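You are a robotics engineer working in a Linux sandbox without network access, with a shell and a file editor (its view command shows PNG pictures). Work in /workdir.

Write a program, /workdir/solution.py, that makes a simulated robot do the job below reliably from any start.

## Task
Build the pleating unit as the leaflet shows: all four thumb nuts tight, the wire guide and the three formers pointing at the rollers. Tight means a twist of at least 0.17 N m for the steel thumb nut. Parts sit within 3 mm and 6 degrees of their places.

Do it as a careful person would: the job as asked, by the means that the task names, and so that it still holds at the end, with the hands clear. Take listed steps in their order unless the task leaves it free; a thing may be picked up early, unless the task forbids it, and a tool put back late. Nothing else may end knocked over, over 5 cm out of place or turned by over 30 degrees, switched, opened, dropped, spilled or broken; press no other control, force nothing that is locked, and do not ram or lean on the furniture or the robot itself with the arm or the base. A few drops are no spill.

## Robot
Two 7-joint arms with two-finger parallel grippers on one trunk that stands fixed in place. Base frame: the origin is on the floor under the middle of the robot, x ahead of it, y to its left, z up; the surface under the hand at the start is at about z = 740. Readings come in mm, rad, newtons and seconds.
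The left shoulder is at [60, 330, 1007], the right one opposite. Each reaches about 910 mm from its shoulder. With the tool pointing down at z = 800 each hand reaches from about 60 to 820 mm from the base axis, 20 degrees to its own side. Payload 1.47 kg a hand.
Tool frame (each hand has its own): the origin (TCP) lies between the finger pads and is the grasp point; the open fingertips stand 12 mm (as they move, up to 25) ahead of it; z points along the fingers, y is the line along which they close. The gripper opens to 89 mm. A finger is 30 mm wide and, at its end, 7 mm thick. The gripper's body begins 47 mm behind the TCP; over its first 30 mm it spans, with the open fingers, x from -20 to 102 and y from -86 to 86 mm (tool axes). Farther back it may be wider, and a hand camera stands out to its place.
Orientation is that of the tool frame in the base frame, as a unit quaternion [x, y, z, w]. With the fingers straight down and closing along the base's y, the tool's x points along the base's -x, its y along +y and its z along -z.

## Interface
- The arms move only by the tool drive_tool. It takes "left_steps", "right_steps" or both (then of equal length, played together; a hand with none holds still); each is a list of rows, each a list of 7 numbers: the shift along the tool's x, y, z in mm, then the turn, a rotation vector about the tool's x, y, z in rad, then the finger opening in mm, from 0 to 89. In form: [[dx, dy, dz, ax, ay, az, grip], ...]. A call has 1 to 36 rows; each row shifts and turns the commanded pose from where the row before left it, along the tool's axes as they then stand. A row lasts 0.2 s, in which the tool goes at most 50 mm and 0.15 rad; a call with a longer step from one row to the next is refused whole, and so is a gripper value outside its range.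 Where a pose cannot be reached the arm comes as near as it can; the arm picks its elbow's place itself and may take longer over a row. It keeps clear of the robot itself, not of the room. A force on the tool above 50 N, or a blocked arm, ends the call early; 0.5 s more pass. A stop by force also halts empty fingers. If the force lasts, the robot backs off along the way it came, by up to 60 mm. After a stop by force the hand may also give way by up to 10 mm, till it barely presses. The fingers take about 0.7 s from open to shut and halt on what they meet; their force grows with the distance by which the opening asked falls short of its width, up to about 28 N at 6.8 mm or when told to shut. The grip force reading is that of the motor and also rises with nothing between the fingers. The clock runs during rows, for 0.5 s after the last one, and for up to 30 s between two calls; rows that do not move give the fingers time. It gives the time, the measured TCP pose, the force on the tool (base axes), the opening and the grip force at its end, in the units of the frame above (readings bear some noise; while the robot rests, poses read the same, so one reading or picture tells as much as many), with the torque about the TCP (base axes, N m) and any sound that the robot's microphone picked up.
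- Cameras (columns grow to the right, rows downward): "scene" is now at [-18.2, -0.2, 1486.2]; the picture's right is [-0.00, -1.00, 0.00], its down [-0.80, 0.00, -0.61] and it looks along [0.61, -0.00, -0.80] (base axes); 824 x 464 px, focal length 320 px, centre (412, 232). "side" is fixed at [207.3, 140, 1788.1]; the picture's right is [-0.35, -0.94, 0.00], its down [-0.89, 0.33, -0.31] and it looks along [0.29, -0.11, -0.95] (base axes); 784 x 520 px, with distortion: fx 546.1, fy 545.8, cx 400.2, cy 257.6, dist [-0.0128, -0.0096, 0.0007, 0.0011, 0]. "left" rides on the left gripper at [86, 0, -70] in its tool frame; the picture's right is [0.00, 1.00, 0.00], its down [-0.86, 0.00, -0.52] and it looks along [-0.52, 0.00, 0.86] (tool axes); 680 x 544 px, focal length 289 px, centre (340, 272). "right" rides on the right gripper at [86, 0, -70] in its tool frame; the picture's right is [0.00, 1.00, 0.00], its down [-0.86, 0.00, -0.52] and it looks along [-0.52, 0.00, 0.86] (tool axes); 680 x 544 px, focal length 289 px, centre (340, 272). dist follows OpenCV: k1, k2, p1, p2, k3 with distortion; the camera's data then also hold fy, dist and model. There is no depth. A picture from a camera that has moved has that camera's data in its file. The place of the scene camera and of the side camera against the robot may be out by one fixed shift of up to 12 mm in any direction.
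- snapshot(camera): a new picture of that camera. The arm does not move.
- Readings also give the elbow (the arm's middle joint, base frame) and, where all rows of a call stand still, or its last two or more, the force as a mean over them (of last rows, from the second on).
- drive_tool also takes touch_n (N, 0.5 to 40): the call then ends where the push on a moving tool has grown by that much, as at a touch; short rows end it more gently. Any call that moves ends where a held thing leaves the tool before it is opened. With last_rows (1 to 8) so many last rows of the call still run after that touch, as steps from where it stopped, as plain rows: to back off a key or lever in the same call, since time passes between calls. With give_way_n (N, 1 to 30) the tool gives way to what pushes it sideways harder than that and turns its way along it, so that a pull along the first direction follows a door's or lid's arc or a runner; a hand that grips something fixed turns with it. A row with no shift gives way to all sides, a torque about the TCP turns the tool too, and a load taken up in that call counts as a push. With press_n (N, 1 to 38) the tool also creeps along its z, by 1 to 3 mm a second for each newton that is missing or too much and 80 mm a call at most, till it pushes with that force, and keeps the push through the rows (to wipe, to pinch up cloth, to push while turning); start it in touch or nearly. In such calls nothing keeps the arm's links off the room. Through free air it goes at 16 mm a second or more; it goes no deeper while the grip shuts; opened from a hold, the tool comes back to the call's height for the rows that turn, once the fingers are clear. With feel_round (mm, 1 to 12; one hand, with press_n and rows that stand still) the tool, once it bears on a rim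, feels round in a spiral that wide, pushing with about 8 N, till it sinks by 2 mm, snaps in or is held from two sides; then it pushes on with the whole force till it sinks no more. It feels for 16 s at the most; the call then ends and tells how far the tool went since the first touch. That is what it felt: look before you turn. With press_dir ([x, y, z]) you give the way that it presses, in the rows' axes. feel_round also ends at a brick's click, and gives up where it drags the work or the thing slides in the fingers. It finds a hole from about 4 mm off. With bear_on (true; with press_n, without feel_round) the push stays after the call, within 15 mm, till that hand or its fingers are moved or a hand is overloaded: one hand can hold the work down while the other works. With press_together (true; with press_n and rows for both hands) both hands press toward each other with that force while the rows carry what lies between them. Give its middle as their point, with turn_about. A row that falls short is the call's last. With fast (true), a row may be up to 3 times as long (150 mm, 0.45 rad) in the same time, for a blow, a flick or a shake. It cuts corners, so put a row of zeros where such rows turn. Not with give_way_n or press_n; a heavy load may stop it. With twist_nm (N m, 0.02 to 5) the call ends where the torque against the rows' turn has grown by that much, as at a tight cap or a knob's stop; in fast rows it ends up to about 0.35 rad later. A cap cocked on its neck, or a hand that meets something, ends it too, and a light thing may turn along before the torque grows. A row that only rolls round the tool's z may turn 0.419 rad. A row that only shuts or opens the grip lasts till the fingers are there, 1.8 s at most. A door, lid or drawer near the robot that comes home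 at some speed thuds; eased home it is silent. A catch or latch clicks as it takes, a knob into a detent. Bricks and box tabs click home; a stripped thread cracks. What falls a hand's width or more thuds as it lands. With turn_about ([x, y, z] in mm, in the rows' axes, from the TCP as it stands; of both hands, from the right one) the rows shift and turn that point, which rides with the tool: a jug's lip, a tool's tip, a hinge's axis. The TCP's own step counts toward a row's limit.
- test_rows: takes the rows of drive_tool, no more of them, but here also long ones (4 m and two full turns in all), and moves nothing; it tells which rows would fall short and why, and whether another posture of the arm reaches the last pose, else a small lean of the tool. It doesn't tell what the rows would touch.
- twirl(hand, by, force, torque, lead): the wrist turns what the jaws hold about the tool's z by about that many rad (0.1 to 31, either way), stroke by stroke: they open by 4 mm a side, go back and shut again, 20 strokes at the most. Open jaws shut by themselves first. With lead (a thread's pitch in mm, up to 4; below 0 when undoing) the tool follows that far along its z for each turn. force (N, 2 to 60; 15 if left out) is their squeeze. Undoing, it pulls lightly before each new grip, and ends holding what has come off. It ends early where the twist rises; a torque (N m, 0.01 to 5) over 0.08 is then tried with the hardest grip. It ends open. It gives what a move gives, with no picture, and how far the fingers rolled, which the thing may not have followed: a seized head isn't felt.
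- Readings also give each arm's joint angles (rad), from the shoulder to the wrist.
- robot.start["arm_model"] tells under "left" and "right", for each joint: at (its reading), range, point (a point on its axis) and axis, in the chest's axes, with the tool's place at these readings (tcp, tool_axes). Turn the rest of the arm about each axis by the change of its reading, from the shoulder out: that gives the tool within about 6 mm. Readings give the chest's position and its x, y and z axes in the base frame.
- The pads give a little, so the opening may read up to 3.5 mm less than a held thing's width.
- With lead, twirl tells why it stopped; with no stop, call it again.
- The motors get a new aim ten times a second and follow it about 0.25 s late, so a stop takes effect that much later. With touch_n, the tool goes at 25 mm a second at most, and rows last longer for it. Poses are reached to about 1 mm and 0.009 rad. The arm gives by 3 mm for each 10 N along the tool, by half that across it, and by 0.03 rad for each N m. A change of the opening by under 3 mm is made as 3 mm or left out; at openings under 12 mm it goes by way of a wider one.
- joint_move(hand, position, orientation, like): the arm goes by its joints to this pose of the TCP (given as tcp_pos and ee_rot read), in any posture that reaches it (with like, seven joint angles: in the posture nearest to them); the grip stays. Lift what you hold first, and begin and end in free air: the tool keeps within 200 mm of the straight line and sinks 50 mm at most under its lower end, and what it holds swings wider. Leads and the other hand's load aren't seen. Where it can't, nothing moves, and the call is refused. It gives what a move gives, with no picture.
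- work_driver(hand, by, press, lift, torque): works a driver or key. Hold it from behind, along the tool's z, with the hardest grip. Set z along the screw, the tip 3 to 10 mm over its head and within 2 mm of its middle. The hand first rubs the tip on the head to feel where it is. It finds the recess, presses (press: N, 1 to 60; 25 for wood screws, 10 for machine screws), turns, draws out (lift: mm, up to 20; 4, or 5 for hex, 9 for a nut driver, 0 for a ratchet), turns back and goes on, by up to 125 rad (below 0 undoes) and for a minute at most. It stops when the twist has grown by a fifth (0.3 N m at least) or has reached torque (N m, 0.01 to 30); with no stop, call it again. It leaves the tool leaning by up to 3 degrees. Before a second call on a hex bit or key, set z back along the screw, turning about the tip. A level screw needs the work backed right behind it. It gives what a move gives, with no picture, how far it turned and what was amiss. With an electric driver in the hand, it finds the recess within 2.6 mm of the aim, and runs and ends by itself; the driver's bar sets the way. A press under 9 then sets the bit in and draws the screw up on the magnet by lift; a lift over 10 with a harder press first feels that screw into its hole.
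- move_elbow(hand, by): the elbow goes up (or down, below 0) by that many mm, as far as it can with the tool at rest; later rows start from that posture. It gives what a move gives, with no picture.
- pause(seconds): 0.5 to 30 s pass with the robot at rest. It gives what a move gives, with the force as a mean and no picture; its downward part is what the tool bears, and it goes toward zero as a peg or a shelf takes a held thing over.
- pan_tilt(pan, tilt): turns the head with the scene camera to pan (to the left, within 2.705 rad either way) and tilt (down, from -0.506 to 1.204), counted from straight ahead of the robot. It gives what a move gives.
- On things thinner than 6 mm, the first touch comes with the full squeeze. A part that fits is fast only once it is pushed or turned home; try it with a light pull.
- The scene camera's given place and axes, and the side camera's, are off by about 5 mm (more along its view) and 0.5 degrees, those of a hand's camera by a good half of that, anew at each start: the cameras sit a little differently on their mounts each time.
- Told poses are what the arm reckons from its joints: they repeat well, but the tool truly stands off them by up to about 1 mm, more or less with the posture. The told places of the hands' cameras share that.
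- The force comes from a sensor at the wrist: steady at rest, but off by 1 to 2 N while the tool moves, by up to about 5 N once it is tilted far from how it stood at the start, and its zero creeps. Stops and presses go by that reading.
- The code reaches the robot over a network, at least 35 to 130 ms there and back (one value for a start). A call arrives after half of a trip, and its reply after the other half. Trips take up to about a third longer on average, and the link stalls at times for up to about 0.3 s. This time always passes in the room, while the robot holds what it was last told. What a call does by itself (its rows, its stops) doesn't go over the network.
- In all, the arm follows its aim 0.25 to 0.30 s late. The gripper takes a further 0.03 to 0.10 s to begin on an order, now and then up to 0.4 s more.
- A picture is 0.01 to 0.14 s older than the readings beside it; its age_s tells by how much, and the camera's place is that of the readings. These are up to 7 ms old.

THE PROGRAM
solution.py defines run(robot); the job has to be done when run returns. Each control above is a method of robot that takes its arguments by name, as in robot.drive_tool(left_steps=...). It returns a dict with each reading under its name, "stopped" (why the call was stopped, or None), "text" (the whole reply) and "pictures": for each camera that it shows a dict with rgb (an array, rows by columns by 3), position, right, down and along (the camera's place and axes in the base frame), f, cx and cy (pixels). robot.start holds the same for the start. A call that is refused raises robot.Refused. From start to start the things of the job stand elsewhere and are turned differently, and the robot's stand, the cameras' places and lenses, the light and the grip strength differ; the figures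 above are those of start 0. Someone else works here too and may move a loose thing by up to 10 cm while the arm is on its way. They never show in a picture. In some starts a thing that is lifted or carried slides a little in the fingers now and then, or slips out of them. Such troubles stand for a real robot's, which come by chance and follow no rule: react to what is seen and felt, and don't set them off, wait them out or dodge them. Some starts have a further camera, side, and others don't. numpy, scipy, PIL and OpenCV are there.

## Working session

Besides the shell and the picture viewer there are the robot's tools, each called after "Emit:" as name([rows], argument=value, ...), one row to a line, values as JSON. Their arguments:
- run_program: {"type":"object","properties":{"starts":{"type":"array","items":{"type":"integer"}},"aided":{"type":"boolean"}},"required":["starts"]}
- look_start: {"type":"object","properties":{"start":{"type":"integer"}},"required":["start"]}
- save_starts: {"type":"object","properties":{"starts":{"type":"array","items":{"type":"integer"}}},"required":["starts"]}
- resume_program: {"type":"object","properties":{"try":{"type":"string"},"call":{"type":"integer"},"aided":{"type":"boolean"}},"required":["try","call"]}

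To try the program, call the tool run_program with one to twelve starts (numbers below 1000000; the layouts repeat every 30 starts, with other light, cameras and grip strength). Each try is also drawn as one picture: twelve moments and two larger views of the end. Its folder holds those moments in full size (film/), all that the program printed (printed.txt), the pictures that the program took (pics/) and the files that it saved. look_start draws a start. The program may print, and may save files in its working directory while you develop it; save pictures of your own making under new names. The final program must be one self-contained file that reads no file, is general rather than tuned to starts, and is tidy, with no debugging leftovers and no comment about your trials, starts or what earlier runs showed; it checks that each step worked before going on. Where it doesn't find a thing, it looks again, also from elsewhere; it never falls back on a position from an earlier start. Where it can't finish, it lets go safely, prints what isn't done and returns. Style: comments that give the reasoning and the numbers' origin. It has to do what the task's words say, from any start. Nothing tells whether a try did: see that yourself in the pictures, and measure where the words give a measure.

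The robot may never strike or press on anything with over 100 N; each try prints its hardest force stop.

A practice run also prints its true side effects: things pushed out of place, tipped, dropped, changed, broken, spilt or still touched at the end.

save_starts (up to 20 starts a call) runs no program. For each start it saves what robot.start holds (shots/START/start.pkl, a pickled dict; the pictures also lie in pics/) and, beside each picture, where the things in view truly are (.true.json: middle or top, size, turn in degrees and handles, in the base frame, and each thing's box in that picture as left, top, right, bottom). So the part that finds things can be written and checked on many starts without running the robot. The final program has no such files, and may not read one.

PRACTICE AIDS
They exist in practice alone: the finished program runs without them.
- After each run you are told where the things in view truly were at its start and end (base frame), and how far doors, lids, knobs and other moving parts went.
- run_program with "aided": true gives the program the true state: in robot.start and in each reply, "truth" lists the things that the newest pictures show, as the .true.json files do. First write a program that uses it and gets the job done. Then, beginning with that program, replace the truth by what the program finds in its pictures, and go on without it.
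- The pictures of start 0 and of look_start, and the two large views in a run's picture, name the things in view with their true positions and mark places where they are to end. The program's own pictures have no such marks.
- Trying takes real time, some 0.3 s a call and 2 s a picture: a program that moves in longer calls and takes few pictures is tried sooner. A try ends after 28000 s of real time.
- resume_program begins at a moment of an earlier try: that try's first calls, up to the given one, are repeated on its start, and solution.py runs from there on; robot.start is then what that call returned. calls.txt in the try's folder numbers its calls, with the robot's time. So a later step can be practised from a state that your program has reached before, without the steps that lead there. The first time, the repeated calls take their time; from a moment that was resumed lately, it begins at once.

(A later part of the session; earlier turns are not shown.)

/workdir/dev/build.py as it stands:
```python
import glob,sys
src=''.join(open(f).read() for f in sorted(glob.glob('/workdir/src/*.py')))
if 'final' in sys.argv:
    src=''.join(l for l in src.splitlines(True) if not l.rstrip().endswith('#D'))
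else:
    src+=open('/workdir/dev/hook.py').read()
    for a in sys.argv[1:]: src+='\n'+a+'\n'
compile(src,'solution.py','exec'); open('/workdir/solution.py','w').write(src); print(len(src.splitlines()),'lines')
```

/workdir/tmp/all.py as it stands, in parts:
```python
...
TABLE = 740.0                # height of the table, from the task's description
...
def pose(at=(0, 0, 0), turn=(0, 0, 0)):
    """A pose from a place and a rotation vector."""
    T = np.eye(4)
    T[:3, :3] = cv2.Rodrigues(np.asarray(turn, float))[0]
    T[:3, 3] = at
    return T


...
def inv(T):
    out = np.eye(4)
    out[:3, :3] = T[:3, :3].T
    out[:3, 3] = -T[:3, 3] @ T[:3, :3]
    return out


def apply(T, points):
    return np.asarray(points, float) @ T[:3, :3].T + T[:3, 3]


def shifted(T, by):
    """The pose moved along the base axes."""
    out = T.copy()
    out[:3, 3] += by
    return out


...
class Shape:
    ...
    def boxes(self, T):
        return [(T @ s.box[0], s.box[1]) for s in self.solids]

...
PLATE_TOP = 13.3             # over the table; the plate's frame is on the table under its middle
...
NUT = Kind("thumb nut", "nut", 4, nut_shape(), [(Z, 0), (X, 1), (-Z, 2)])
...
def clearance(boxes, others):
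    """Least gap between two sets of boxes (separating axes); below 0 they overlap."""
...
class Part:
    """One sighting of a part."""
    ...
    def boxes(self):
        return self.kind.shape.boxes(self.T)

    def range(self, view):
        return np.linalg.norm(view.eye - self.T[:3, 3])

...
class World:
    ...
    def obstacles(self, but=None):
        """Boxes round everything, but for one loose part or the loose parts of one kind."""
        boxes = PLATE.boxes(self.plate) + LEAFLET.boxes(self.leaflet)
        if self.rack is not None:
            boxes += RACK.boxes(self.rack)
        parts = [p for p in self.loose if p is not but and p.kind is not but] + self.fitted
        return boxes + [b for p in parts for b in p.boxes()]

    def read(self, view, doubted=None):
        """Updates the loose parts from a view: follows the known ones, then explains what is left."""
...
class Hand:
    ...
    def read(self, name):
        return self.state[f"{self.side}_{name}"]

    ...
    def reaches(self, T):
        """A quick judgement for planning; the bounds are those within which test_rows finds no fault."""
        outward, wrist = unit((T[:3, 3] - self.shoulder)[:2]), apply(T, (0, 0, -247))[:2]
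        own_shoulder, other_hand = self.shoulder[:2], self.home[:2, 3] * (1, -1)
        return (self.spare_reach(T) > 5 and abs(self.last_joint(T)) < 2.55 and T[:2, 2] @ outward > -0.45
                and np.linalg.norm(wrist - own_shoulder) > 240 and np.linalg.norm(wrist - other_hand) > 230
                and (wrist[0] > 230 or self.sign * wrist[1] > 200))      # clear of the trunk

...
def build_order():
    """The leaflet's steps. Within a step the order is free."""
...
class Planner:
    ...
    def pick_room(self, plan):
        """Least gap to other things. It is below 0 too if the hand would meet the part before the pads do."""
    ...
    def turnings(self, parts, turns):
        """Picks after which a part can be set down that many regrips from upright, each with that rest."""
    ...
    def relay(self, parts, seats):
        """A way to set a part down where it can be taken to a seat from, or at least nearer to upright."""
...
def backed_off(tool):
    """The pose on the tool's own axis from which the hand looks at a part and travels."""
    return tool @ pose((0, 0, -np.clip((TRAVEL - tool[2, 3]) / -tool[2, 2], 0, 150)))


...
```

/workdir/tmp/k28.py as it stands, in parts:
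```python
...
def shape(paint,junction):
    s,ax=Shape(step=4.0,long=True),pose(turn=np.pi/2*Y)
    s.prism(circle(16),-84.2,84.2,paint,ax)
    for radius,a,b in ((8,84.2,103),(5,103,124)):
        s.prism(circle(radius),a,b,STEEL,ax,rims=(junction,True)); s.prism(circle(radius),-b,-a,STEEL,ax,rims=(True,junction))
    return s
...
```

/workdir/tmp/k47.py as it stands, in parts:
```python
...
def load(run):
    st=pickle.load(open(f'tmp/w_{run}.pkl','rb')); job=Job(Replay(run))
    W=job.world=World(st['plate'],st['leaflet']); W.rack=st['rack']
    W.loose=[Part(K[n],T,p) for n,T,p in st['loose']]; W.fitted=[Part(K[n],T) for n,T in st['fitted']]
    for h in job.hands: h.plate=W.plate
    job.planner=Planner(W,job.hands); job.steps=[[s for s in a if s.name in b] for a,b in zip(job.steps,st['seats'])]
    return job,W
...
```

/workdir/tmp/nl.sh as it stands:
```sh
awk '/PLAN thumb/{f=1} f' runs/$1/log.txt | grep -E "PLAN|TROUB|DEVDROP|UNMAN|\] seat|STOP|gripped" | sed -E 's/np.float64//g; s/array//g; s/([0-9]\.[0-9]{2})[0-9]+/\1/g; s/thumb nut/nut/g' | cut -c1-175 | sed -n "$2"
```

```bash
cd /workdir && python dev/build.py final && bash tmp/nl.sh 024_start100 1,70p
```

```text
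2082 lines
[256 t=421] PLAN nut [ 615. -133.  747.] turns 0.0 q 0.91 right w 24.0 open 42.0 lean 0.0 G [ 0.   0.  21.1] cost 0.38 -> near right nut drop 0
[266 t=438] gripped nut 23.2 24.0 [-0.25  0.18  0.  ] [0.5, -0.1, -0.2]
[268 t=440] STOP drive_tool stopped in row 4 (right hand): the held thing left the tool; the commanded pose is now the measured one
[268 t=440] TROUBLE the nut slipped out of the fingers
[274 t=446] PLAN nut [ 642. -301.  747.] turns 0.0 q 0.8 right w 24.0 open 42.0 lean 0.0 G [ 0.   0.  21.1] cost 0.38 -> near right nut drop 0
[282 t=460] gripped nut 23.9 24.0 [0.28 0.36 0.  ] [0.3, -0.4, -0.3]
[286 t=464] DEVDROP [ 636.9 -254.4  905.4] [([552.0, -81.0, 747.0], -70.0, 0), ([614.0, -121.0, 747.0], 147.0, 0), ([587.0, -247.0, 747.0], -74.0, 0), ([688.0, -67.0, 747.0], 
[286 t=464] TROUBLE dev drop
[292 t=472] PLAN nut [ 615. -121.  747.] turns 0.0 q 0.94 right w 24.0 open 42.0 lean 0.0 G [ 0.   0.  21.1] cost 0.38 -> near right nut drop 0
[300 t=486] gripped nut 23.2 24.0 [-0.19  0.28  0.5 ] [0.2, 0.2, -0.3]
[302 t=487] STOP drive_tool stopped in row 5 (right hand): the held thing left the tool; the commanded pose is now the measured one
[302 t=487] TROUBLE the nut slipped out of the fingers
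[308 t=494] PLAN nut [553. -81. 747.] turns 0.0 q 0.86 left w 24.0 open 42.0 lean 0.0 G [ 0.   0.  21.1] cost 0.39 -> near left nut drop 0
[318 t=511] gripped nut 23.7 24.0 [ 0.48  0.   -0.4 ] [0.0, -0.1, -0.5]
[336 t=536] seat near left nut [-0.02 -0.18  8.3 ] 8.36 0.93 | est-true [0.39 0.64 0.1 ] yaw -23.0 tilt 0
[336 t=536] PLAN nut [ 589. -247.  747.] turns 0.0 q 0.88 right w 24.0 open 42.0 lean 0.0 G [ 0.   0.  21.1] cost 0.39 -> near right nut drop 0
[346 t=553] gripped nut 23.2 24.0 [0.26 0.26 0.  ] [0.2, 0.1, -0.1]
[350 t=557] DEVDROP [ 592.8 -201.9  905.1] [([612.0, 212.0, 839.0], -23.0, 0), ([553.0, -136.0, 747.0], 59.0, 180), ([592.0, -205.0, 747.0], -64.0, 0), ([688.0, -67.0, 747.0],
[350 t=557] TROUBLE dev drop
[356 t=564] PLAN nut [ 592. -205.  747.] turns 0.0 q 0.92 right w 24.0 open 42.0 lean 0.0 G [ 0.   0.  21.1] cost 0.37 -> near right nut drop 0
[364 t=576] gripped nut 23.2 24.0 [-0.01  0.21  0.3 ] [0.3, -0.1, 0.2]
[366 t=578] STOP drive_tool stopped in row 5 (right hand): the held thing left the tool; the commanded pose is now the measured one
[366 t=578] TROUBLE the nut slipped out of the fingers
[372 t=584] PLAN nut [ 593. -205.  747.] turns 0.0 q 0.87 right w 24.0 open 42.0 lean 0.0 G [ 0.   0.  21.1] cost 0.44 -> near right nut drop 0
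[380 t=598] gripped nut 23.2 24.0 [ 0.21  0.11 -0.5 ] [-0.1, 0.2, 0.0]
[394 t=614] seat near right nut [-0.01 -0.03  8.19] 8.23 0.92 | est-true [ 1.27 -0.02 -0.01] yaw -46.0 tilt 0
[394 t=614] PLAN nut [ 554. -136.  747.] turns 2.0 q 0.91 left w 24.0 open 42.0 lean 67.5 G [  0.   -12.75 -19.52] cost 6.36 -> [470. -41. 771.] drop 5.98
[400 t=634] TROUBLE the left hand can't get down to the nut
[403 t=636] PLAN nut [ 553. -136.  747.] turns 2.0 q 0.74 right w 24.0 open 42.0 lean 67.5 G [  0.   -12.75 -19.52] cost 6.47 -> [470.  -4. 771.] drop 5.98
[414 t=663] gripped nut 23.7 24.0 [-0.17 -0.98  0.16] [1.0, 0.0, 1.0]
[416 t=665] STOP drive_tool stopped in row 5 (right hand): the held thing left the tool; the commanded pose is now the measured one
[416 t=665] TROUBLE the nut slipped out of the fingers
[422 t=674] PLAN nut [ 545. -146.  747.] turns 2.0 q 0.85 left w 24.0 open 42.0 lean 67.5 G [  0.   -12.75 -19.52] cost 6.35 -> [470. -41. 771.] drop 5.98
[432 t=702] gripped nut 23.2 24.0 [ 1.05  1.48 -0.55] [-0.9, -0.1, -0.7]
[445 t=721] PLAN nut [466. -22. 752.] turns 1.0 q 0.76 left w 24.0 open 42.0 lean 67.5 G [  0.   -15.16  20.31] cost 5.08 -> [473. -36. 771.] drop 3.42
[455 t=745] gripped nut 23.7 24.0 [0.53 0.01 0.41] [-0.9, 0.8, -0.1]
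[468 t=764] PLAN nut [465. -23. 747.] turns 0.0 q 0.92 left w 24.0 open 42.0 lean 0.0 G [ 0.   0.  21.1] cost 0.38 -> far left nut drop 0
[476 t=774] gripped nut 23.9 24.0 [-0.32 -0.25 -0.2 ] [-0.1, 0.5, 0.5]
[490 t=791] seat far left nut [-0.04 -0.16  8.18] 8.2 0.93 | est-true [ 0.33  0.64 -0.02] yaw 61.0 tilt 0
[490 t=791] PLAN nut [688. -67. 747.] turns 2.0 q 0.92 right w 24.0 open 31.0 lean 67.5 G [  0.   -12.75 -19.52] cost 6.36 -> [465.  22. 771.] drop 6.01
[500 t=823] gripped nut 23.2 24.0 [-0.08  0.41 -0.15] [0.3, 0.0, 1.2]
[502 t=824] STOP drive_tool stopped in row 5 (right hand): the held thing left the tool; the commanded pose is now the measured one
[502 t=824] TROUBLE the nut slipped out of the fingers
[508 t=837] PLAN nut [ 660. -100.  747.] turns 2.0 q 0.92 right w 24.0 open 42.0 lean 67.5 G [  0.   -12.75 -19.52] cost 6.37 -> [470.  21. 771.] drop 6.01
[516 t=858] gripped nut 23.9 24.0 [0.33 0.31 0.07] [-0.2, 0.3, 1.3]
[529 t=878] PLAN nut [463.   0. 752.] turns 1.0 q 0.69 left w 24.0 open 35.0 lean 60.0 G [  0.   -17.28  17.93] cost 4.79 -> [465. -15. 771.] drop 6.11
[539 t=903] gripped nut 23.9 24.0 [-0.36 -0.6  -0.28] [-1.3, 0.6, -0.1]
[552 t=922] PLAN nut [467.   2. 747.] turns 2.0 q 0.71 right w 24.0 open 42.0 lean 67.5 G [  0.   -12.75 -19.52] cost 6.5 -> [470.  21. 771.] drop 6.01
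[562 t=944] gripped nut 23.7 24.0 [ 0.09 -0.66  0.51] [1.3, -0.6, 0.6]
[567 t=953] STOP drive_tool stopped in row 20 (right hand): the held thing left the tool; the commanded pose is now the measured one
[567 t=953] TROUBLE the nut slipped out of the fingers
[578 t=967] PLAN nut [498. 398. 747.] turns 0.0 q 0.65 left w 24.0 open 42.0 lean 0.0 G [ 0.   0.  21.1] cost 0.39 -> far right nut drop 0
[586 t=981] gripped nut 23.7 24.0 [ 0.21  0.45 -0.2 ] [-0.6, 1.0, -0.2]
[590 t=986] DEVDROP [584.  186.3 904.5] [([612.0, 212.0, 839.0], -23.0, 0), ([664.0, 212.0, 839.0], 61.0, 0), ([612.0, -12.0, 839.0], -46.0, 0), ([570.0, 217.0, 761.0], -112.0
[590 t=986] TROUBLE dev drop
[596 t=994] PLAN nut [571. 217. 760.] turns 0.0 q 0.75 left w 24.0 open 35.0 lean 0.0 G [ 0.   7.  21.1] cost 1.12 -> [471.  -1. 768.] drop 0
[599 t=1002] PLAN nut [574. 218. 760.] turns 0.5 q 0.92 right w 24.0 open 31.0 lean 16.82 G [ 0.   -3.01 24.86] cost 1.98 -> [467.   5. 772.] drop 0
[604 t=1016] PLAN nut [571. 218. 760.] turns 0.0 q 0.98 left w 24.0 open 35.0 lean 0.0 G [ 0.  11.  21.1] cost 1.69 -> [475.  -3. 768.] drop 0
[610 t=1036] PLAN nut [572. 214. 760.] turns 0.5 q 0.86 left w 24.0 open 31.0 lean 68.19 G [ 0.    7.52 25.08] cost 5.79 -> [463.  10. 772.] drop 0
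[614 t=1054] PLAN nut [570. 218. 760.] turns 0.0 q 0.88 left w 24.0 open 35.0 lean 15.0 G [ 0.    5.93 24.15] cost 1.8 -> [461.   7. 771.] drop 0
[622 t=1073] gripped nut 23.7 24.0 [-0.25 -0.87  0.29] [-1.0, 0.0, -0.7]
[635 t=1088] PLAN nut [466.   3. 747.] turns 0.0 q 0.9 right w 24.0 open 42.0 lean 0.0 G [ 0.   0.  21.1] cost 0.38 -> far right nut drop 0
[645 t=1105] gripped nut 23.9 24.0 [0.59 0.74 0.7 ] [-0.1, -0.2, -0.3]
[661 t=1125] seat far right nut [0.34 0.14 8.6 ] 8.63 0.93 | est-true [1.   0.26 0.4 ] yaw 174.0 tilt 0
[681 t=1163] PLAN purple former [ 755. -159.  740.] turns 0.0 q 0.95 right w 23.6 open 41.6 lean 7.5 G [ 0.    2.94 36.33] cost 0.42 -> purple former drop 0
[689 t=1172] gripped purple former 23.9 23.6 [ 0.12 -0.16  0.65] [0.1, 0.0, -0.4]
[705 t=1200] seat purple former [-0.29  0.33  0.71] 1.61 0.96 | est-true [1.26 0.14 0.45] yaw -90.0 tilt 0
[705 t=1200] PLAN green former [ 760. -261.  740.] turns 0.0 q 0.63 right w 23.6 open 41.6 lean 0.0 G [ 0.   0.  38.1] cost 0.11 -> green former drop 0
[714 t=1217] gripped green former 23.9 23.6 [ 0.1  -0.16  0.3 ] [0.0, 0.0, -0.2]
[728 t=1237] seat green former [ 0.18 -0.14 -0.32] -0.16 0.98 | est-true [ 0.69  0.22 -0.51] yaw -90.0 tilt 0
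```

```bash
cd /workdir && bash tmp/nl.sh 024_start123 1,32p; cat dev/hook.py | sed -n 1,200p | grep -n "def dev_drop" -A22
```

```text
[324 t=516] PLAN nut [ 498. -212.  747.] turns 0.0 q 0.85 right w 24.0 open 42.0 lean 0.0 G [ 0.   0.  21.1] cost 0.38 -> near right nut drop 0
[335 t=536] gripped nut 23.2 24.0 [ 0.56  0.16 -0.1 ] [0.3, -0.2, -0.2]
[339 t=542] DEVDROP [607.1  27.6 905. ] [([487.0, 32.0, 747.0], 21.0, 0), ([604.0, -44.0, 747.0], -54.0, 0), ([523.0, -48.0, 747.0], 162.0, 0), ([480.0, -91.0, 747.0], 94.0, 1
[339 t=542] TROUBLE dev drop
[345 t=548] PLAN nut [605. -44. 747.] turns 0.0 q 0.93 right w 24.0 open 42.0 lean 0.0 G [ 0.   0.  21.1] cost 0.38 -> near right nut drop 0
[353 t=561] gripped nut 23.6 24.0 [ 0.23 -0.01 -0.1 ] [0.2, -0.5, 0.1]
[368 t=577] seat near right nut [0.02 0.09 8.09] 8.14 0.97 | est-true [-0.15 -0.11 -0.11] yaw -79.0 tilt 0
[368 t=577] PLAN nut [487.  32. 747.] turns 0.0 q 0.82 left w 24.0 open 42.0 lean 0.0 G [ 0.   0.  21.1] cost 0.38 -> near left nut drop 0
[378 t=595] gripped nut 24.0 24.0 [-0.08  0.42  0.5 ] [0.0, 0.4, 0.2]
[382 t=599] DEVDROP [523.9  98.5 904.6] [([484.0, 5.0, 747.0], -90.0, 180), ([612.0, 38.0, 839.0], -79.0, 0), ([523.0, -48.0, 747.0], 162.0, 0), ([480.0, -91.0, 747.0], 94.0, 
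[382 t=599] TROUBLE dev drop
[388 t=605] PLAN nut [523. -49. 747.] turns 0.0 q 0.89 left w 24.0 open 42.0 lean 0.0 G [ 0.   0.  21.1] cost 0.38 -> near left nut drop 0
[396 t=616] gripped nut 23.2 24.0 [ 0.2 -0.5 -0.1] [0.0, 0.1, 0.2]
[411 t=634] seat near left nut [0.01 0.12 7.8 ] 7.86 0.96 | est-true [ 0.61 -0.3  -0.4 ] yaw -163.0 tilt 0
[411 t=634] PLAN nut [480. -92. 747.] turns 2.0 q 0.91 left w 24.0 open 42.0 lean 67.5 G [  0.   -12.75 -19.52] cost 6.44 -> [430.  35. 771.] drop 6.01
[419 t=661] gripped nut 23.2 24.0 [ 0.98 -0.51  0.31] [0.2, 0.9, 0.4]
[432 t=681] PLAN nut [443.  54. 752.] turns 1.0 q 0.77 right w 24.0 open 42.0 lean 52.5 G [  0.   -18.99  15.25] cost 4.21 -> [449.  36. 771.] drop 8.6
[437 t=697] PLAN nut [442.  54. 752.] turns 1.0 q 0.78 left w 24.0 open 42.0 lean 0.0 G [  0.  -16.1   2. ] cost 0.71 -> [441.  50. 768.] drop 0
[442 t=728] PLAN nut [442.  51. 752.] turns 1.0 q 0.92 left w 24.0 open 42.0 lean 52.5 G [  0.   -18.99  15.25] cost 4.43 -> [431.  36. 771.] drop 8.6
[450 t=750] gripped nut 24.0 24.0 [ 0.39  0.2  -0.17] [1.3, 0.0, 3.1]
[463 t=768] PLAN nut [441.  49. 747.] turns 0.0 q 0.83 right w 24.0 open 42.0 lean 0.0 G [ 0.   0.  21.1] cost 0.37 -> far right nut drop 0
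[473 t=785] gripped nut 23.2 24.0 [-0.13 -0.03  0.1 ] [0.2, -0.2, -0.1]
[476 t=788] STOP drive_tool stopped in row 5 (right hand): the held thing left the tool; the commanded pose is now the measured one
[476 t=788] TROUBLE the nut slipped out of the fingers
[482 t=794] PLAN nut [570.  55. 760.] turns 0.0 q 0.95 right w 24.0 open 42.0 lean 0.0 G [ 0.   0.  23.1] cost 1.01 -> far right nut drop 0
[490 t=807] gripped nut 24.0 24.0 [ 0.28 -0.53  0.1 ] [0.2, -0.6, -0.4]
[494 t=812] DEVDROP [598.2  49.9 901.1] [([484.0, 5.0, 747.0], -90.0, 180), ([612.0, 38.0, 839.0], -79.0, 0), ([611.0, 262.0, 839.0], -163.0, 0), ([528.0, 117.0, 761.0], 162.0
[494 t=812] TROUBLE dev drop
[500 t=817] PLAN nut [529. 117. 760.] turns 0.0 q 0.87 right w 24.0 open 42.0 lean 0.0 G [ 0.   0.  23.1] cost 0.72 -> far right nut drop 0
[508 t=830] gripped nut 23.6 24.0 [-0.19  0.31  0.9 ] [0.6, -0.4, -0.6]
[512 t=834] DEVDROP [561.4  96.9 901.5] [([484.0, 5.0, 747.0], -90.0, 180), ([612.0, 38.0, 839.0], -79.0, 0), ([611.0, 262.0, 839.0], -163.0, 0), ([608.0, 186.0, 761.0], -179.
[512 t=834] TROUBLE dev drop
30:def dev_drop(job, plan):
31-    global _RNG
32-    if _RNG is None: _RNG = np.random.default_rng(int(job.world.loose[0].T[0, 3] // 5))
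33-    if _RNG.random() >= DEV_DROP or not plan.seat or plan.part.kind.family not in DEV_DROPS: return
34-    hand = plan.hand
35-    goal = at_height(hand.plate @ plan.goal, TRAVEL + 5); share = _RNG.uniform(0.1, 1.0)
36-    route = hand.route([between(hand.aim, goal, share)])
37-    if not job.clear_way(hand, route, 10): return
38-    for h in job.hands:
39-        if h is not hand: job.park(h)
40-    hand.follow(route[:-2] or route); hand.held = None; hand.grip = 50.0
41-    hand.follow(route[-2:], rest=3)
42-    dbg("DEVDROP", hand.tool[:3, 3], [(t["centre"], t["yaw"], t["tilt"]) for t in hand.state.get("truth") or [] if plan.part.kind.name.split()[0] in t["name"]])
43-    raise Slipped("dev drop")
44-def dbg_hold(hand, kind, T):
45-    key = kind.name.split()
46-    c = [t for t in hand.state.get("truth") or [] if key[0] in t["name"] and key[-1] in t["name"]]
47-    if not c: return ()
48-    at = T[:3, 3] if kind.family != "former" else apply(T, (0, 19, kind.shape.corners(np.eye(4))[:, 2].max() / 2))
49-    t = min(c, key=lambda t: np.linalg.norm(t["centre"] - at))
50-    return "| est-true", at - t["centre"], "yaw", t["yaw"], "tilt", t["tilt"]
51-class Recorder:
52-    replay = False
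```

```bash
cd /workdir && cat > tmp/k50.py <<'E'
import glob,re,collections
picks=collections.Counter(); slips=collections.Counter()
for f in sorted(glob.glob('runs/0[12]*/log.txt')):
    L=open(f).read().splitlines()
    last=None; n=0; s=[]
    for i,l in enumerate(L):
        m=re.match(r'\[(\d+) t=(\d+)\] gripped (.*?) ([\d.]+) ([\d.]+)',l)
        if m:
            fam=[k for k in('nut','saddle','roller','former','guide') if k in m[3]]
            fam=fam[0] if fam else m[3]
            last=(fam,int(m[1]),int(m[2]),m[4]); picks[fam]+=1; n+=1
        if 'left the tool' in l and 'STOP' in l and last:
            m=re.match(r'\[(\d+) t=(\d+)\].*row (\d+) \((\w+)',l)
            if m:
                slips[last[0]]+=1; s.append(f"{last[0]}:{int(m[1])-last[1]}c/r{m[3]}{m[4][0]}")
    if n>5: print(f[5:-8],n,' '.join(s))
print(picks,slips)
E
python tmp/k50.py
```

```text
010_start3 12 
011_start1 21 nut:2c/r5r
012_start0 13 nut:3c/r1l
012_start10 17 
012_start5 16 
012_start8 14 
013_start0 18 saddle:4c/r4r
013_start5 24 
013_start8 19 
014_start10 43 
014_start14 6 saddle:2c/r4l
014_start16 20 
014_start27 36 
016_start10 34 
016_start14 56 saddle:2c/r5r saddle:4c/r9l nut:4c/r7l nut:2c/r5l nut:5c/r5r former:1c/r5r former:4c/r11l
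016_start16 66 nut:2c/r5l
016_start27 36 
017_start1 23 saddle:2c/r5l nut:4c/r6r
017_start2 18 
017_start3 17 
017_start44 18 
019_start4 19 
019_start6 18 
019_start7 19 saddle:4c/r8l
019_start9 21 former:2c/r5r guide:4c/r6r
020_start41 17 
020_start42 25 former:4c/r9r
020_start43 18 
020_start45 17 
020_start47 17 
020_start48 21 former:2c/r5r
020_start49 24 former:1c/r5r former:1c/r5r
020_start50 50 
021_start51 21 saddle:8c/r14r saddle:9c/r1r nut:2c/r5l
021_start52 25 saddle:2c/r5r saddle:4c/r7r saddle:4c/r7l nut:2c/r5r
021_start53 17 
021_start54 17 
021_start55 23 former:2c/r5r
021_start56 21 former:2c/r5r
021_start58 23 nut:2c/r5r former:2c/r4r
021_start59 23 nut:2c/r5r former:2c/r5r
021_start73 19 
021_start80 18 
022_start100 26 saddle:2c/r5l saddle:2c/r5r roller:2c/r5l saddle:2c/r5l
022_start104 37 
022_start106 22 
022_start117 33 
022_start92 30 
022_start95 22 nut:2c/r5r
024_start100 32 saddle:2c/r4l nut:2c/r4r nut:2c/r5r nut:2c/r5r nut:2c/r5r nut:2c/r5r nut:5c/r20r
024_start106 20 
024_start121 36 saddle:2c/r5l saddle:2c/r4r nut:4c/r22l
024_start123 25 roller:2c/r5l saddle:4c/r12l nut:3c/r5r
024_start128 29 
024_start131 22 
024_start137 21 former:4c/r1r
024_start142 26 
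Counter({'saddle': 484, 'nut': 464, 'former': 220, 'roller': 128, 'guide': 90}) Counter({'saddle': 20, 'nut': 20, 'former': 12, 'roller': 2, 'guide': 1})
```

```bash
cd /workdir && bash tmp/nl.sh 024_start123 33,60p; cat tmp/k46.py; cat tmp/k47.py; sed -n 1,110p src/b_shapes.py
```

```text
[518 t=841] PLAN nut [485.   5. 747.] turns 2.0 q 0.91 right w 24.0 open 42.0 lean 67.5 G [  0.   -12.75 -19.52] cost 6.45 -> [465.  47. 771.] drop 6.01
[526 t=872] gripped nut 23.6 24.0 [ 0.04 -0.01  0.13] [-0.8, -4.3, -1.1]
[539 t=892] PLAN nut [464.  27. 752.] turns 1.0 q 0.82 right w 24.0 open 42.0 lean 67.5 G [  0.   -15.16  20.31] cost 5.13 -> [478. 144. 771.] drop 3.42
[547 t=922] gripped nut 23.2 24.0 [-0.27 -0.13  0.3 ] [-1.7, -3.6, -1.8]
[560 t=943] PLAN nut [465. 152. 747.] turns 0.0 q 0.92 right w 24.0 open 42.0 lean 0.0 G [ 0.   0.  21.1] cost 0.38 -> far right nut drop 0
[568 t=965] gripped nut 24.0 24.0 [-0.27  0.06 -0.3 ] [0.6, -1.0, -0.7]
[572 t=970] DEVDROP [599.6  74.2 905.3] [([583.0, 90.0, 761.0], -71.0, 0), ([612.0, 38.0, 839.0], -79.0, 0), ([611.0, 262.0, 839.0], -163.0, 0), ([608.0, 186.0, 761.0], -179.0
[572 t=970] TROUBLE dev drop
[578 t=977] PLAN nut [583.  90. 760.] turns 0.0 q 0.98 left w 24.0 open 35.0 lean 0.0 G [ 0.   0.  21.1] cost 0.81 -> far left nut drop 0
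[587 t=994] TROUBLE the fingers met something on their way to the nut
[590 t=996] PLAN nut [582.  89. 760.] turns 0.0 q 0.99 right w 24.0 open 42.0 lean 0.0 G [ 0.   0.  23.1] cost 0.82 -> far right nut drop 0
[600 t=1015] gripped nut 24.0 24.0 [-0.49  0.21  0.5 ] [0.4, -1.1, -0.6]
[613 t=1029] seat far right nut [0.51 0.02 9.24] 9.26 0.99 | est-true [ 0.55 -0.28  1.04] yaw -59.0 tilt 0
[613 t=1029] NOPLAN [(([608., 185., 760.]), (2.0), False, (0.86))]
[618 t=1053] NOPLAN [(([609., 185., 760.]), (2.0), False, (0.90))]
[624 t=1078] NOPLAN [(([608., 185., 760.]), (2.0), False, (0.84))]
[627 t=1103] NOPLAN [(([609., 185., 760.]), (2.0), False, (0.89))]
[633 t=1127] NOPLAN [(([609., 185., 760.]), (2.0), False, (0.92))]
[649 t=1173] NOPLAN [(([609., 185., 760.]), (2.0), False, (0.89))]
[653 t=1198] NOPLAN [(([608., 185., 760.]), (2.0), False, (0.91))]
[656 t=1216] NOPLAN [(([608., 185., 760.]), (2.0), False, (0.90))]
[701 t=1303] NOPLAN [(([609., 185., 760.]), (2.0), False, (0.90))]
[705 t=1328] NOPLAN [(([608., 185., 760.]), (2.0), False, (0.90))]
[727 t=1373] NOPLAN [(([609., 185., 760.]), (2.0), False, (0.77))]
[735 t=1404] PLAN nut [602. 179. 765.] turns 1.0 q 0.67 left w 14.0 open 21.0 lean 7.5 G [-23.13  -8.92   2.  ] cost 2.42 -> [458. 155. 776.] drop 0
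[740 t=1434] NOPLAN [(([608., 185., 760.]), (2.0), False, (0.87))]
[743 t=1456] NOPLAN [(([609., 186., 760.]), (2.0), False, (0.91))]
[746 t=1472] NOPLAN [(([609., 186., 760.]), (2.0), False, (0.91))]
exec(open('dev/lib.py').read())
dbg_view=dbg_fit=lambda *a,**k:None
SKIP_TWIRL=True; DEV_DROP=0.3
_LOG=open('/dev/null','w')
job,R=replay(sys.argv[1],int(sys.argv[2])); W=job.world
st=dict(plate=W.plate,leaflet=W.leaflet,rack=W.rack,loose=[(p.kind.name,p.T,p.propped) for p in W.loose],fitted=[(p.kind.name,p.T) for p in W.fitted],seats=[[s.name for s in st] for st in job.steps])
pickle.dump(st,open(f'tmp/w_{sys.argv[1]}.pkl','wb')); print(sys.argv[1],W.plate[:2,3],W.leaflet[:2,3],[(p.kind.name,p.T[:3,3].round(),p.T[:3,2]) for p in W.loose])
exec(open('dev/lib.py').read())
K={k.name:k for k in KINDS}
def load(run):
    st=pickle.load(open(f'tmp/w_{run}.pkl','rb')); job=Job(Replay(run))
    W=job.world=World(st['plate'],st['leaflet']); W.rack=st['rack']
    W.loose=[Part(K[n],T,p) for n,T,p in st['loose']]; W.fitted=[Part(K[n],T) for n,T in st['fitted']]
    for h in job.hands: h.plate=W.plate
    job.planner=Planner(W,job.hands); job.steps=[[s for s in a if s.name in b] for a,b in zip(job.steps,st['seats'])]
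    return job,W
if __name__=='__main__' and len(sys.argv)>1:
  run=sys.argv[1]; job,W=load(run); seats=job.steps[5]
  nut=W.of_kind(NUT)[0]; t=time.time(); p=job.planner.relay([nut],seats); print('real case',round(time.time()-t,1),'s'); p and dbg_plan(p)
  W.loose=[p for p in W.loose if p.kind is not NUT]
  rng=np.random.default_rng(1); res={}
  for i in range(int(sys.argv[2])):
    where=['edge','leaflet','plate','free'][i%4]
    while True:
        R=pose(turn=rng.uniform(0,6.28)*Z)@NUT.rests[1]
        if where=='free': at=np.array([rng.uniform(230,900),W.plate[1,3]+rng.uniform(-560,560),TABLE])
        elif where=='plate': at=apply(W.plate,(rng.uniform(-72,72),rng.uniform(-125,125),PLATE_TOP+.6))
        elif where=='edge': at=apply(W.plate,(rng.uniform(-100,100),rng.uniform(-150,150),0))
        else: at=apply(W.leaflet,(0,rng.uniform(-200,200),0))*(1,1,0)+(-rng.uniform(0,25),0,TABLE)
        T=shifted(R,at); c=clearance(NUT.shape.boxes(T),W.obstacles())
        if where=='edge' and (W.on_plate(T) or c>1.5) or where=='leaflet' and c>1.5: continue
        if c>-1: break
    part=Part(NUT,T); W.loose.append(part); t=time.time()
    ok=any(next(job.planner.turnings([part],k),None) for k in (1,0)); W.loose.pop()
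    res.setdefault(where,[]).append((ok,time.time()-t))
    if not ok and len(sys.argv)>3: print(where,apply(inv(W.plate),at).round(),at.round(),round(np.degrees(heading(T[:3,2]))))
  for k,v in res.items(): v=np.array(v); print(k,len(v),v[:,0].mean().round(2),'tmax',v[:,1].max().round(1))
# ---------------------------------------------------------------- shapes

# Colour classes of a pixel: BARE is the table, SLATE the base plate, UNSEEN tells nothing.
BARE, RED, ORANGE, AMBER, GREEN, BLUE, PURPLE, BLACK, SLATE, STEEL, UNSEEN = range(1, 12)


def rectangle(x0, x1, y0, y1):
    return np.array([[x0, y0], [x1, y0], [x1, y1], [x0, y1]], float)


def circle(radius, x=0.0, y=0.0, sides=32):
    a = np.arange(sides) * 2 * np.pi / sides
    return np.column_stack([x + radius * np.cos(a), y + radius * np.sin(a)])


@dataclass
class Solid:
    corners: np.ndarray
    planes: np.ndarray       # rows (n, d); inside is where n . p < d
    box: tuple               # pose and half sizes of a box round it
    paint: int


class Shape:
    """Convex prisms for outline and collisions, and points along the edges a camera can see."""

    def __init__(self, step=3.0, long=False):
        self.step = step
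        self.long = long         # only its ends tell where it is along its own x
        self.solids, self.holes = [], []
        self.edges = np.zeros((0, 4, 3))   # point, direction, normals of the two faces

    def line(self, a, b, normal, other=None):
        a, b = np.asarray(a, float), np.asarray(b, float)
        count = max(1, round(np.linalg.norm(b - a) / self.step))
        rows = np.empty((count, 4, 3))
        rows[:, 0] = a + (np.arange(count)[:, None] + 0.5) / count * (b - a)
        rows[:, 1:] = unit(b - a), normal, normal if other is None else other
        self.edges = np.concatenate([self.edges, rows])

    def trace(self, points, normal, closed=True):
        """A line drawn on a face."""
        for i in range(0 if closed else 1, len(points)):
            self.line(points[i - 1], points[i], normal)

    def hole(self, outline, z, normal):
        ring = np.column_stack([outline, np.full(len(outline), z)])
        self.holes.append((ring, normal))
        self.trace(ring, normal)

    def prism(self, outline, z0, z1, paint, T=np.eye(4), rims=(True, True)):
        """Outline (anticlockwise) drawn out from z0 to z1, then placed by T."""
        n = len(outline)
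        rings = [apply(T, np.column_stack([outline, np.full(n, z)])) for z in (z0, z1)]
        up = T[:3, 2]
        walls = unit(np.cross(rings[0] - np.roll(rings[0], 1, 0), up))
        for i in range(n):
            self.line(rings[0][i], rings[1][i], walls[i], walls[(i + 1) % n])
            for ring, cap, drawn in zip(rings, (-up, up), rims):
                if drawn:
                    self.line(ring[i - 1], ring[i], walls[i], cap)
        normals = np.vstack([walls, -up, up])
        reach = (normals * np.vstack([rings[0], rings[0][0], rings[1][0]])).sum(1)
        low, high = np.r_[outline.min(0), z0], np.r_[outline.max(0), z1]
        self.solids.append(Solid(np.vstack(rings), np.column_stack([normals, reach]),
                                 (T @ pose((low + high) / 2), (high - low) / 2), paint))
        return self

    def boxes(self, T):
        return [(T @ s.box[0], s.box[1]) for s in self.solids]

    def corners(self, T):
        return apply(T, np.vstack([s.corners for s in self.solids]))


PLATE_TOP = 13.3             # over the table; the plate's frame is on the table under its middle
PLATE_HALF = (77.2, 129.65)
STUD_X, STUD_Y, STUD_TOP = (9.5, 61.5), 112.0, 101.0     # four M8 studs, a pair at each end
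PEG_X, PEG_TOP = -50.5, 28.0                             # a row of four square pegs, 44 mm apart
NIP_X = sum(STUD_X) / 2      # the rollers lie midway between the studs


def plate_shape():
    shape = Shape(step=5.0)
    w, l = PLATE_HALF
    shape.prism(rectangle(-w, w, -l, l), 2.3, PLATE_TOP, SLATE)
    for x in STUD_X:
        for y in (-STUD_Y, STUD_Y):
            shape.prism(circle(3.9, x, y, 24), PLATE_TOP, STUD_TOP - 0.5, STEEL, rims=(False, False))
    for y in (-66, -22, 22, 66):
        outline = rectangle(PEG_X - 5, PEG_X + 5, y - 5, y + 5)
        shape.prism(outline, PLATE_TOP, PEG_TOP - 1, STEEL, rims=(False, False))
    return shape


def saddle_shape(height, paint, notches):
    """Long side along y, origin in the middle; notches: +1 on top, -1 underneath."""
    shape = Shape(step=2.0).prism(rectangle(-8, 8, -36, 36), -height / 2, height / 2, paint)
    for side in (-1, 1):
        for y in (-26, 26):
            shape.hole(circle(4.5, 0, y, 20), side * height / 2, side * Z)
    for side in notches:
        z = side * height / 2
        at = shape.edges[:, 0]
        shape.edges = shape.edges[(abs(at[:, 1]) > 5.5) | (abs(at[:, 2] - z) > 0.1)]
        a = np.linspace(0, np.pi, 9)
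        for s in (-1, 1):
            shape.line((-8, s * 5.3, z), (8, s * 5.3, z), side * Z)
            arc = np.column_stack([np.full(9, s * 8), 5.3 * np.cos(a), z - side * 5.3 * np.sin(a)])
            shape.trace(arc, s * X, closed=False)
```

```bash
cd /workdir && cat dev/lib.py | head -70; sed -n 110,249p src/b_shapes.py
```

```text
import glob,pickle,sys,json,time
src=''.join(open(f).read() for f in sorted(glob.glob('/workdir/src/*.py')))
open('/workdir/tmp/all.py','w').write(src)
exec(compile(src,'/workdir/tmp/all.py','exec'))
np.set_printoptions(suppress=True,precision=2,linewidth=200)
def loadv(f,mount=None,tint=None):
    d=pickle.load(open(f,'rb')); p=d['pic']
    if p['rgb'].ndim<3: p['rgb']=cv2.imdecode(p['rgb'],1)
    h=d['cam']; v=View(p,np.array(d['state'][h+'_tcp_pos'],float),d['state'][h+'_opening'],mount,tint); v.truth=d.get('truth'); v.hand=h; v.told=np.array(p['position']); v.state=d['state']
    return v
PAL=np.array([[0,0,0],[190,220,190],[230,0,0],[255,120,0],[230,200,0],[0,150,0],[0,60,255],[150,0,220],[20,20,20],[90,90,140],[255,200,255],[0,0,0]],np.uint8)
def show(ims,cols,out='tmp/a.png',sc=1):
    ims=[np.clip(i,0,255).astype(np.uint8) for i in ims]
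    while len(ims)%cols: ims.append(np.zeros_like(ims[0]))
    im=np.vstack([np.hstack(ims[i:i+cols]) for i in range(0,len(ims),cols)])[:,:,::-1]
    cv2.imwrite(out,cv2.resize(im,None,fx=sc,fy=sc,interpolation=cv2.INTER_AREA))
def draw(v,items,sc=1,gain=1):
    im=np.clip(cv2.resize(v.rgb,None,fx=sc,fy=sc,interpolation=cv2.INTER_CUBIC)*gain,0,255).astype(np.uint8)
    for shape,T in items:
        at,_=v.edge_points(shape,T)
        for u in (v.project(apply(T,at))+.5)*sc-.5: cv2.circle(im,tuple(np.round(u).astype(int).tolist()),1 if sc>2 else 0,(255,0,255),-1)
    return im
NAMES={'gold saddle':GOLD_SADDLE,'black saddle':BLACK_SADDLE,'blue saddle':BLUE_SADDLE,'bare metal roller':BARE_ROLLER,'red rubber roller':RED_ROLLER,'steel thumb nut':NUT,'purple pleat former':PURPLE_FORMER,'green pleat former':GREEN_FORMER,'yellow pleat former':YELLOW_FORMER,'orange wire guide':WIRE_GUIDE}
def truthT(t):
    k=NAMES[t['name']]; T=pose(t['centre'],np.radians(t['yaw'])*Z)
    if k.family=='former': T=at_height(T@pose((0,-19.,0)),t['foot_top_z'][0])
    return k,T
def compare(W,truth,verbose=False):
    left=list(W.loose); out=[]; E=[]
    for t in truth:
        k,T=truthT(t); c=[p for p in left if p.kind is k and distance(p.T,T)<15]
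        if not c: out.append(f'MISS {k.name} {T[:2,3]}'); continue
        p=c[0]; left.remove(p); a=0 if k is NUT else min(np.linalg.norm(rotvec(inv(T)@p.T@w)) for w in k.twins); d=distance(p.T,T); E.append((d,p.quality))
        if verbose or d>4 or a>.08 or p.kind.turns(p.T): out.append(f'{k.name} d={p.T[:3,3]-T[:3,3]} a={a:.2f} rest={p.kind.turns(p.T)} q={p.quality:.2f}')
    out+=[f'EXTRA {p.kind.name} {p.T[:2,3]} q={p.quality:.2f} rest={p.kind.turns(p.T)}' for p in left]
    E=np.array(E); return f'n={len(E)} dmed={np.median(E[:,0]):.1f} qmin={E[:,1].min():.2f} qmed={np.median(E[:,1]):.2f} '+'; '.join(out)
import os
exec(open('/workdir/dev/hook.py').read())
_LOG=sys.stdout
def records(run):
    f=open(f'/workdir/runs/{run}/rec.pkl','rb'); start=pickle.load(f); out=[]
    while True:
        try: out.append(pickle.load(f))
        except EOFError: break
    files=sorted(glob.glob(f'/workdir/runs/{run}/pics/*.png'),key=lambda x:int(os.path.basename(x).split('_')[0])); files=[x for x in files if not os.path.basename(x).startswith('000')]
    snaps=[r for r in out if r[0]=='snapshot']
    assert len(files)==len(snaps),(len(files),len(snaps))
    for r,x in zip(snaps,files): r[2]['file']=x
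    return start,out
class Done(BaseException): pass
class Replay:
    replay=True
    class Refused(Exception): pass
    def __init__(s,run,stop=None):
        global _REC
        s.start,s.rec=records(run); s.n=0; s.t=0; s.stop=stop; s.truth={}; _REC=s
    def __getattr__(s,name):
        def call(**k):
            if s.n>=len(s.rec) or s.n==s.stop: raise Done('end')
            nm,kk,r=s.rec[s.n]
            if nm!=name or set(k)!=set(kk) or kk.get('camera')!=k.get('camera'): raise Done(f'diverged at {s.n}: {nm} vs {name}')
            s.n+=1
            if isinstance(r,str): raise s.Refused(r)
            s.t=r.get('time',s.t)
            for x in r.get('truth') or []: s.truth[x['name'],tuple(x['centre'])]=x
            if name=='snapshot':
                r=dict(r); r['pictures']={c:{**p,'rgb':cv2.imread(r['file'])[:,:,::-1].copy()} for c,p in r['pictures'].items()}
            return r
        return call
def replay(run,stop=None):
            shape.trace(arc, s * X, closed=False)
    return shape


NUT_WIDTH, NUT_HEIGHT = 24.0, 14.0


def nut_shape():
    """A knurled head on a narrower collar."""
    shape = Shape().prism(circle(NUT_WIDTH / 2), -3, 7, STEEL).prism(circle(8.5), -7, -3, STEEL)
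    for side in (-1, 1):
        shape.hole(circle(4.15, sides=20), side * 7, side * Z)
    return shape


def roller_shape(paint):
    """Axis along x: journals, shoulders and the body."""
    shape, along_x = Shape(step=4.0, long=True), pose(turn=np.pi / 2 * Y)
    shape.prism(circle(16), -84.2, 84.2, paint, along_x)
    for radius, a, b in ((8, 84.2, 103), (5, 103, 124)):
        shape.prism(circle(radius), a, b, STEEL, along_x).prism(circle(radius), -b, -a, STEEL, along_x)
    return shape


def former_shape(height, paint, tube=False):
    """A block on a square socket, origin under its middle; blade or tube on top, toward +y."""
    shape = Shape(step=2.0).prism(rectangle(-11.8, 11.8, -11.8, 11.8), 0, height, paint)   # 24 less a bevel
    shape.hole(rectangle(-5.3, 5.3, -5.3, 5.3), 0, -Z)
    if tube:
        return shape.prism(circle(3, sides=16), -10, 49.5, STEEL, pose((0, 0, height + 2.9), -np.pi / 2 * X))
    blade = np.array([[-11, -10], [11, -10], [11, 20], [2, 50], [-11, 50]], float)
    return shape.prism(blade, height, height + 1.2, STEEL, rims=(False, True))


def resting(shape, up):
    """The pose on a floor at z = 0 in which the shape's own direction `up` points upward."""
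    up = unit(np.asarray(up, float))
    axis = unit(np.cross(up, Z)) if abs(up[2]) < 0.999 else Y
    T = pose(turn=axis * np.arccos(up[2]))
    return shifted(T, -shape.corners(T)[:, 2].min() * Z)


@dataclass(eq=False)
class Kind:
    """A sort of part: its shape, how many there are, and how it can lie."""
    name: str
    family: str
    count: int
    shape: Shape
    ups: list                # own directions that can point up at rest, each with the regrips that right it
    twins: list = field(default_factory=lambda: [np.eye(4)])   # turns that leave it looking the same

    def __post_init__(self):
        self.paint = self.shape.solids[0].paint
        self.rests = [resting(self.shape, up) for up, _ in self.ups]
        self.all_ups = [(twin[:3, :3] @ unit(up), turns) for up, turns in self.ups for twin in self.twins]

    def lookalikes(self, T):
        """T, and the poses that only a former's blade or tube tells from it."""
        return [T @ pose(turn=k * np.pi / 2 * Z) for k in range(4 if self.family == "former" else 1)]

    def turns(self, T):
        """How many regrips a part at this pose is from upright; a half more if it leans on something."""
        up, turns = max(self.all_ups, key=lambda u: T[2, :3] @ u[0])
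        if self.family == "roller":
            up, turns = unit(T[2, :3] * (0, 1, 1)), 0
        elif self.family == "nut" and abs(T[2, 2]) < 0.7:
            up, turns = unit(T[2, :3] * (1, 1, 0)), 1
        return turns + 0.5 * (T[2, :3] @ up < 0.995)


def former(name, height, paint, tube=False):
    on_its_nose = np.array([0, -height, 38])     # the blade's tip stands out by 38 mm
    ups = [(Z, 0), (Y, 1), (on_its_nose, 1), (X, 2), (-X, 2), (-Z, 2)]
    return Kind(name, "former", 1, former_shape(height, paint, tube), ups)


HALF_TURNS = [np.eye(4)] + [pose(turn=np.pi * axis) for axis in (Z, X, Y)]
SADDLE_UPS = [(Z, 0), (X, 1), (Y, 1), (-Z, 2)]
GOLD_SADDLE = Kind("gold saddle", "saddle", 2, saddle_shape(22, AMBER, (1,)), SADDLE_UPS, HALF_TURNS[:2])
BLACK_SADDLE = Kind("black saddle", "saddle", 2, saddle_shape(32, BLACK, (1, -1)), SADDLE_UPS[:3], HALF_TURNS)
BLUE_SADDLE = Kind("blue saddle", "saddle", 2, saddle_shape(16, BLUE, (-1,)), SADDLE_UPS, HALF_TURNS[:2])
BARE_ROLLER = Kind("bare roller", "roller", 1, roller_shape(STEEL), [(Z, 0)], HALF_TURNS[:2])
RED_ROLLER = Kind("red roller", "roller", 1, roller_shape(RED), [(Z, 0)], HALF_TURNS[:2])
NUT = Kind("thumb nut", "nut", 4, nut_shape(), [(Z, 0), (X, 1), (-Z, 2)])
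PURPLE_FORMER = former("purple former", 28, PURPLE)
GREEN_FORMER = former("green former", 31, GREEN)
YELLOW_FORMER = former("yellow former", 34, AMBER)
WIRE_GUIDE = former("orange wire guide", 34.8, ORANGE, tube=True)
# Steel parts come last: they are looked for in what the coloured ones leave unexplained.
KINDS = [RED_ROLLER, GOLD_SADDLE, BLUE_SADDLE, WIRE_GUIDE, YELLOW_FORMER, GREEN_FORMER,
         PURPLE_FORMER, BLACK_SADDLE, BARE_ROLLER, NUT]
PLATE = plate_shape()

CAMERA_AT = np.array([86.0, 0, -70])     # in the tool frame, from the task's description


def tip_reach(opening):
    """How far the fingertips stand ahead of the TCP: 12 to 25 mm, as measured against the table."""
    return float(np.interp(opening, [0, 16, 24, 32, 50, 72, 89], [24.3, 25.1, 25.1, 24.7, 22.8, 18, 12.3]))


def box(low, high):
    low, high = np.minimum(low, high), np.maximum(low, high)
    return pose((low + high) / 2), (high - low) / 2


def finger_boxes(opening):
    """Each finger in the tool frame: thin tip, thicker pad, and the linkage behind it."""
    tip, y = tip_reach(opening), opening / 2
    return [b for s in (-1, 1) for b in (
        box((-15, s * y, tip - 14), (15, s * (y + 7), tip)),
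        box((-16, s * y, tip - 52), (16, s * (y + 15), tip - 14)),
        box((-16, s * 8, -47), (16, s * (0.68 * y + 56), tip - 48)))]


# The rest of the hand: the body's first 30 mm and the camera as the task gives them, then
# the wider motor housing and wrist as they look in the scene camera.
BODY_BOXES = [box((-20, -60, -77), (20, 60, -47)), box((20, -20, -110), (103, 20, -47)),
              box((-40, -60, -110), (40, 60, -77)), box((-62, -50, -290), (50, 50, -110))]


def clearance(boxes, others):
    """Least gap between two sets of boxes (separating axes); below 0 they overlap."""
    if not others:
        return np.inf
    (A, a), (B, b) = ([np.array(column) for column in zip(*group)] for group in (boxes, others))
    between = B[None, :, :3, 3] - A[:, None, :3, 3]
    near = np.linalg.norm(between, axis=2) < np.linalg.norm(a, axis=1)[:, None] + np.linalg.norm(b, axis=1) + 30
    i, j = np.nonzero(near)
    if not len(i):
        return 30.0
    u, v = A[i, :3, :3].transpose(0, 2, 1), B[j, :3, :3].transpose(0, 2, 1)
    axes = unit(np.concatenate([u, v, np.cross(u[:, :, None], v[:, None]).reshape(-1, 9, 3)], 1))
    gap = (abs(axes @ between[i, j][:, :, None]) - abs(axes @ A[i, :3, :3]) @ a[i][:, :, None]
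           - abs(axes @ B[j, :3, :3]) @ b[j][:, :, None])[:, :, 0]
    gap[np.linalg.norm(axes, axis=2) < 0.5] = -np.inf     # parallel edges give no axis
    return min(30.0, gap.max(1).min())
```

```bash
cd /workdir && sed -i "s/SKIP_TWIRL=True; DEV_DROP=0.3/SKIP_TWIRL=True; DEV_DROP=float(os.environ.get('DD',0.3)); DEV_DROPS=eval(os.environ.get('DS','DEV_DROPS'))/" tmp/k46.py && time DD=0.45 DS="('nut',)" python tmp/k46.py 024_start123 614 2>&1 | tail -3
```

```text
replay: diverged at 126: drive_tool vs drive_tool
024_start123 [602.55 150.01] [764.58  55.05] [('red roller', array([748., 472., 764.]), array([0., 0., 1.])), ('blue saddle', array([441., 232., 748.]), array([ 0., -0.,  1.])), ('black saddle', array([493., 445., 756.]), array([0., 0., 1.])), ('blue saddle', array([432., -77., 748.]), array([0., 0., 1.])), ('black saddle', array([369.,  27., 756.]), array([0., 0., 1.])), ('thumb nut', array([605., -43., 747.]), array([ 0., -0.,  1.])), ('thumb nut', array([523., -48., 747.]), array([0., 0., 1.])), ('thumb nut', array([487.,  32., 747.]), array([ 0., -0.,  1.])), ('orange wire guide', array([ 679., -171.,  740.]), array([-0.,  0.,  1.])), ('thumb nut', array([ 498., -211.,  747.]), array([ 0., -0.,  1.])), ('yellow former', array([ 630., -103.,  740.]), array([0., 0., 1.])), ('green former', array([ 568., -165.,  740.]), array([ 0., -0.,  1.])), ('purple former', array([678., -96., 740.]), array([-0., -0.,  1.]))]
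real	0m32.506s
user	0m33.807s
sys	0m0.423s
```

```bash
cd /workdir && cat > tmp/k51.py <<'E'
import sys
argv=sys.argv; sys.argv=argv[:1]
exec(open('tmp/k47.py').read())
job,W=load('024_start123'); job.steps=build_order()
W.fitted=[Part(s.kind,W.plate@s.T) for st in job.steps[:5] for s in st]+[Part(NUT,W.plate@s.T) for s in job.steps[5][:2]]
W.loose=[p for p in W.loose if p.kind.family=='former']
seats=job.steps[5][2:]
if len(argv)==1:
    part=Part(NUT,shifted(NUT.rests[2],(608,185.5,TABLE+PLATE_TOP))); W.loose.append(part)
    t=time.time(); P=job.planner.picks(part); print(len(P),time.time()-t)
    res=[]
    for p in P:
        p.opening=p.grip.width+7
        res.append((job.planner.pick_room(p),p))
    res.sort(key=lambda r:-r[0])
    for g,p in res[:10]:
        tool=part.T@p.G; print(round(g,2),p.hand.side,p.grip.width,p.grip.G[:3,3],tool[:3,2],tool[:3,1],round(p.cost,2),p.hand.reaches(tool),p.hand.reaches(backed_off(tool)))
    t=time.time(); print(job.planner.relay([part],seats),time.time()-t)
else:
    rng=np.random.default_rng(2)
    for r,name in ((0,'upright'),(2,'upside down'),(1,'side')):
        ok=[]
        for i in range(int(argv[1])):
            while True:
                at=apply(W.plate,(rng.uniform(-72,72),rng.uniform(-125,125),PLATE_TOP+.3))
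                T=shifted(pose(turn=rng.uniform(0,6.28)*Z)@NUT.rests[r],at)
                if clearance(NUT.shape.boxes(T),W.obstacles())>-1: break
            part=Part(NUT,T); W.loose.append(part)
            good=any(next(job.planner.turnings([part],k),None) for k in (2,1,0)); W.loose.pop(); ok.append(good)
            if not good: print('  ',name,apply(inv(W.plate),at).round())
        print(name,np.mean(ok))
E
python tmp/k51.py
```

```text
7746 0.6463885307312012
-0.6 left 24.0 [  0.  -11.  -21.1] [ 0. -0. -1.] [-0.  1. -0.] 2.41 False False
-0.6 left 24.0 [  0.  -11.  -21.1] [ 0.  0. -1.] [ 0. -1.  0.] 2.02 True True
-0.6 left 24.0 [  0.   -7.  -21.1] [ 0. -0. -1.] [-0.  1. -0.] 1.83 False False
-0.6 left 24.0 [  0.   -7.  -21.1] [ 0.  0. -1.] [ 0. -1.  0.] 1.44 True True
-1.0 left 24.0 [  0.   -0.  -10.1] [ 0. -0. -1.] [-0.26 -0.97 -0.  ] 0.0 True True
-1.0 left 24.0 [  0.   -0.  -10.1] [ 0.  0. -1.] [ 0. -1.  0.] 0.04 True True
-1.0 left 24.0 [  0.   -0.  -10.1] [ 0. -0. -1.] [-0.5  -0.87 -0.  ] 0.04 True True
-1.0 left 24.0 [  0.   -0.  -15.1] [ 0. -0. -1.] [-0.26 -0.97 -0.  ] 0.05 True True
-1.0 left 24.0 [  0.   -0.  -10.1] [ 0.  0. -1.] [ 0.26 -0.97  0.  ] 0.08 True True
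-1.0 left 24.0 [  0.   -0.  -10.1] [ 0. -0. -1.] [-0.71 -0.71 -0.  ] 0.08 True True
None 4.938103914260864
```

```bash
cd /workdir && time python tmp/k51.py 40
```

```text
Still running in the background as job /tmp/bash_jobs.1000/cda9577eccc5 (pid 11419).
```

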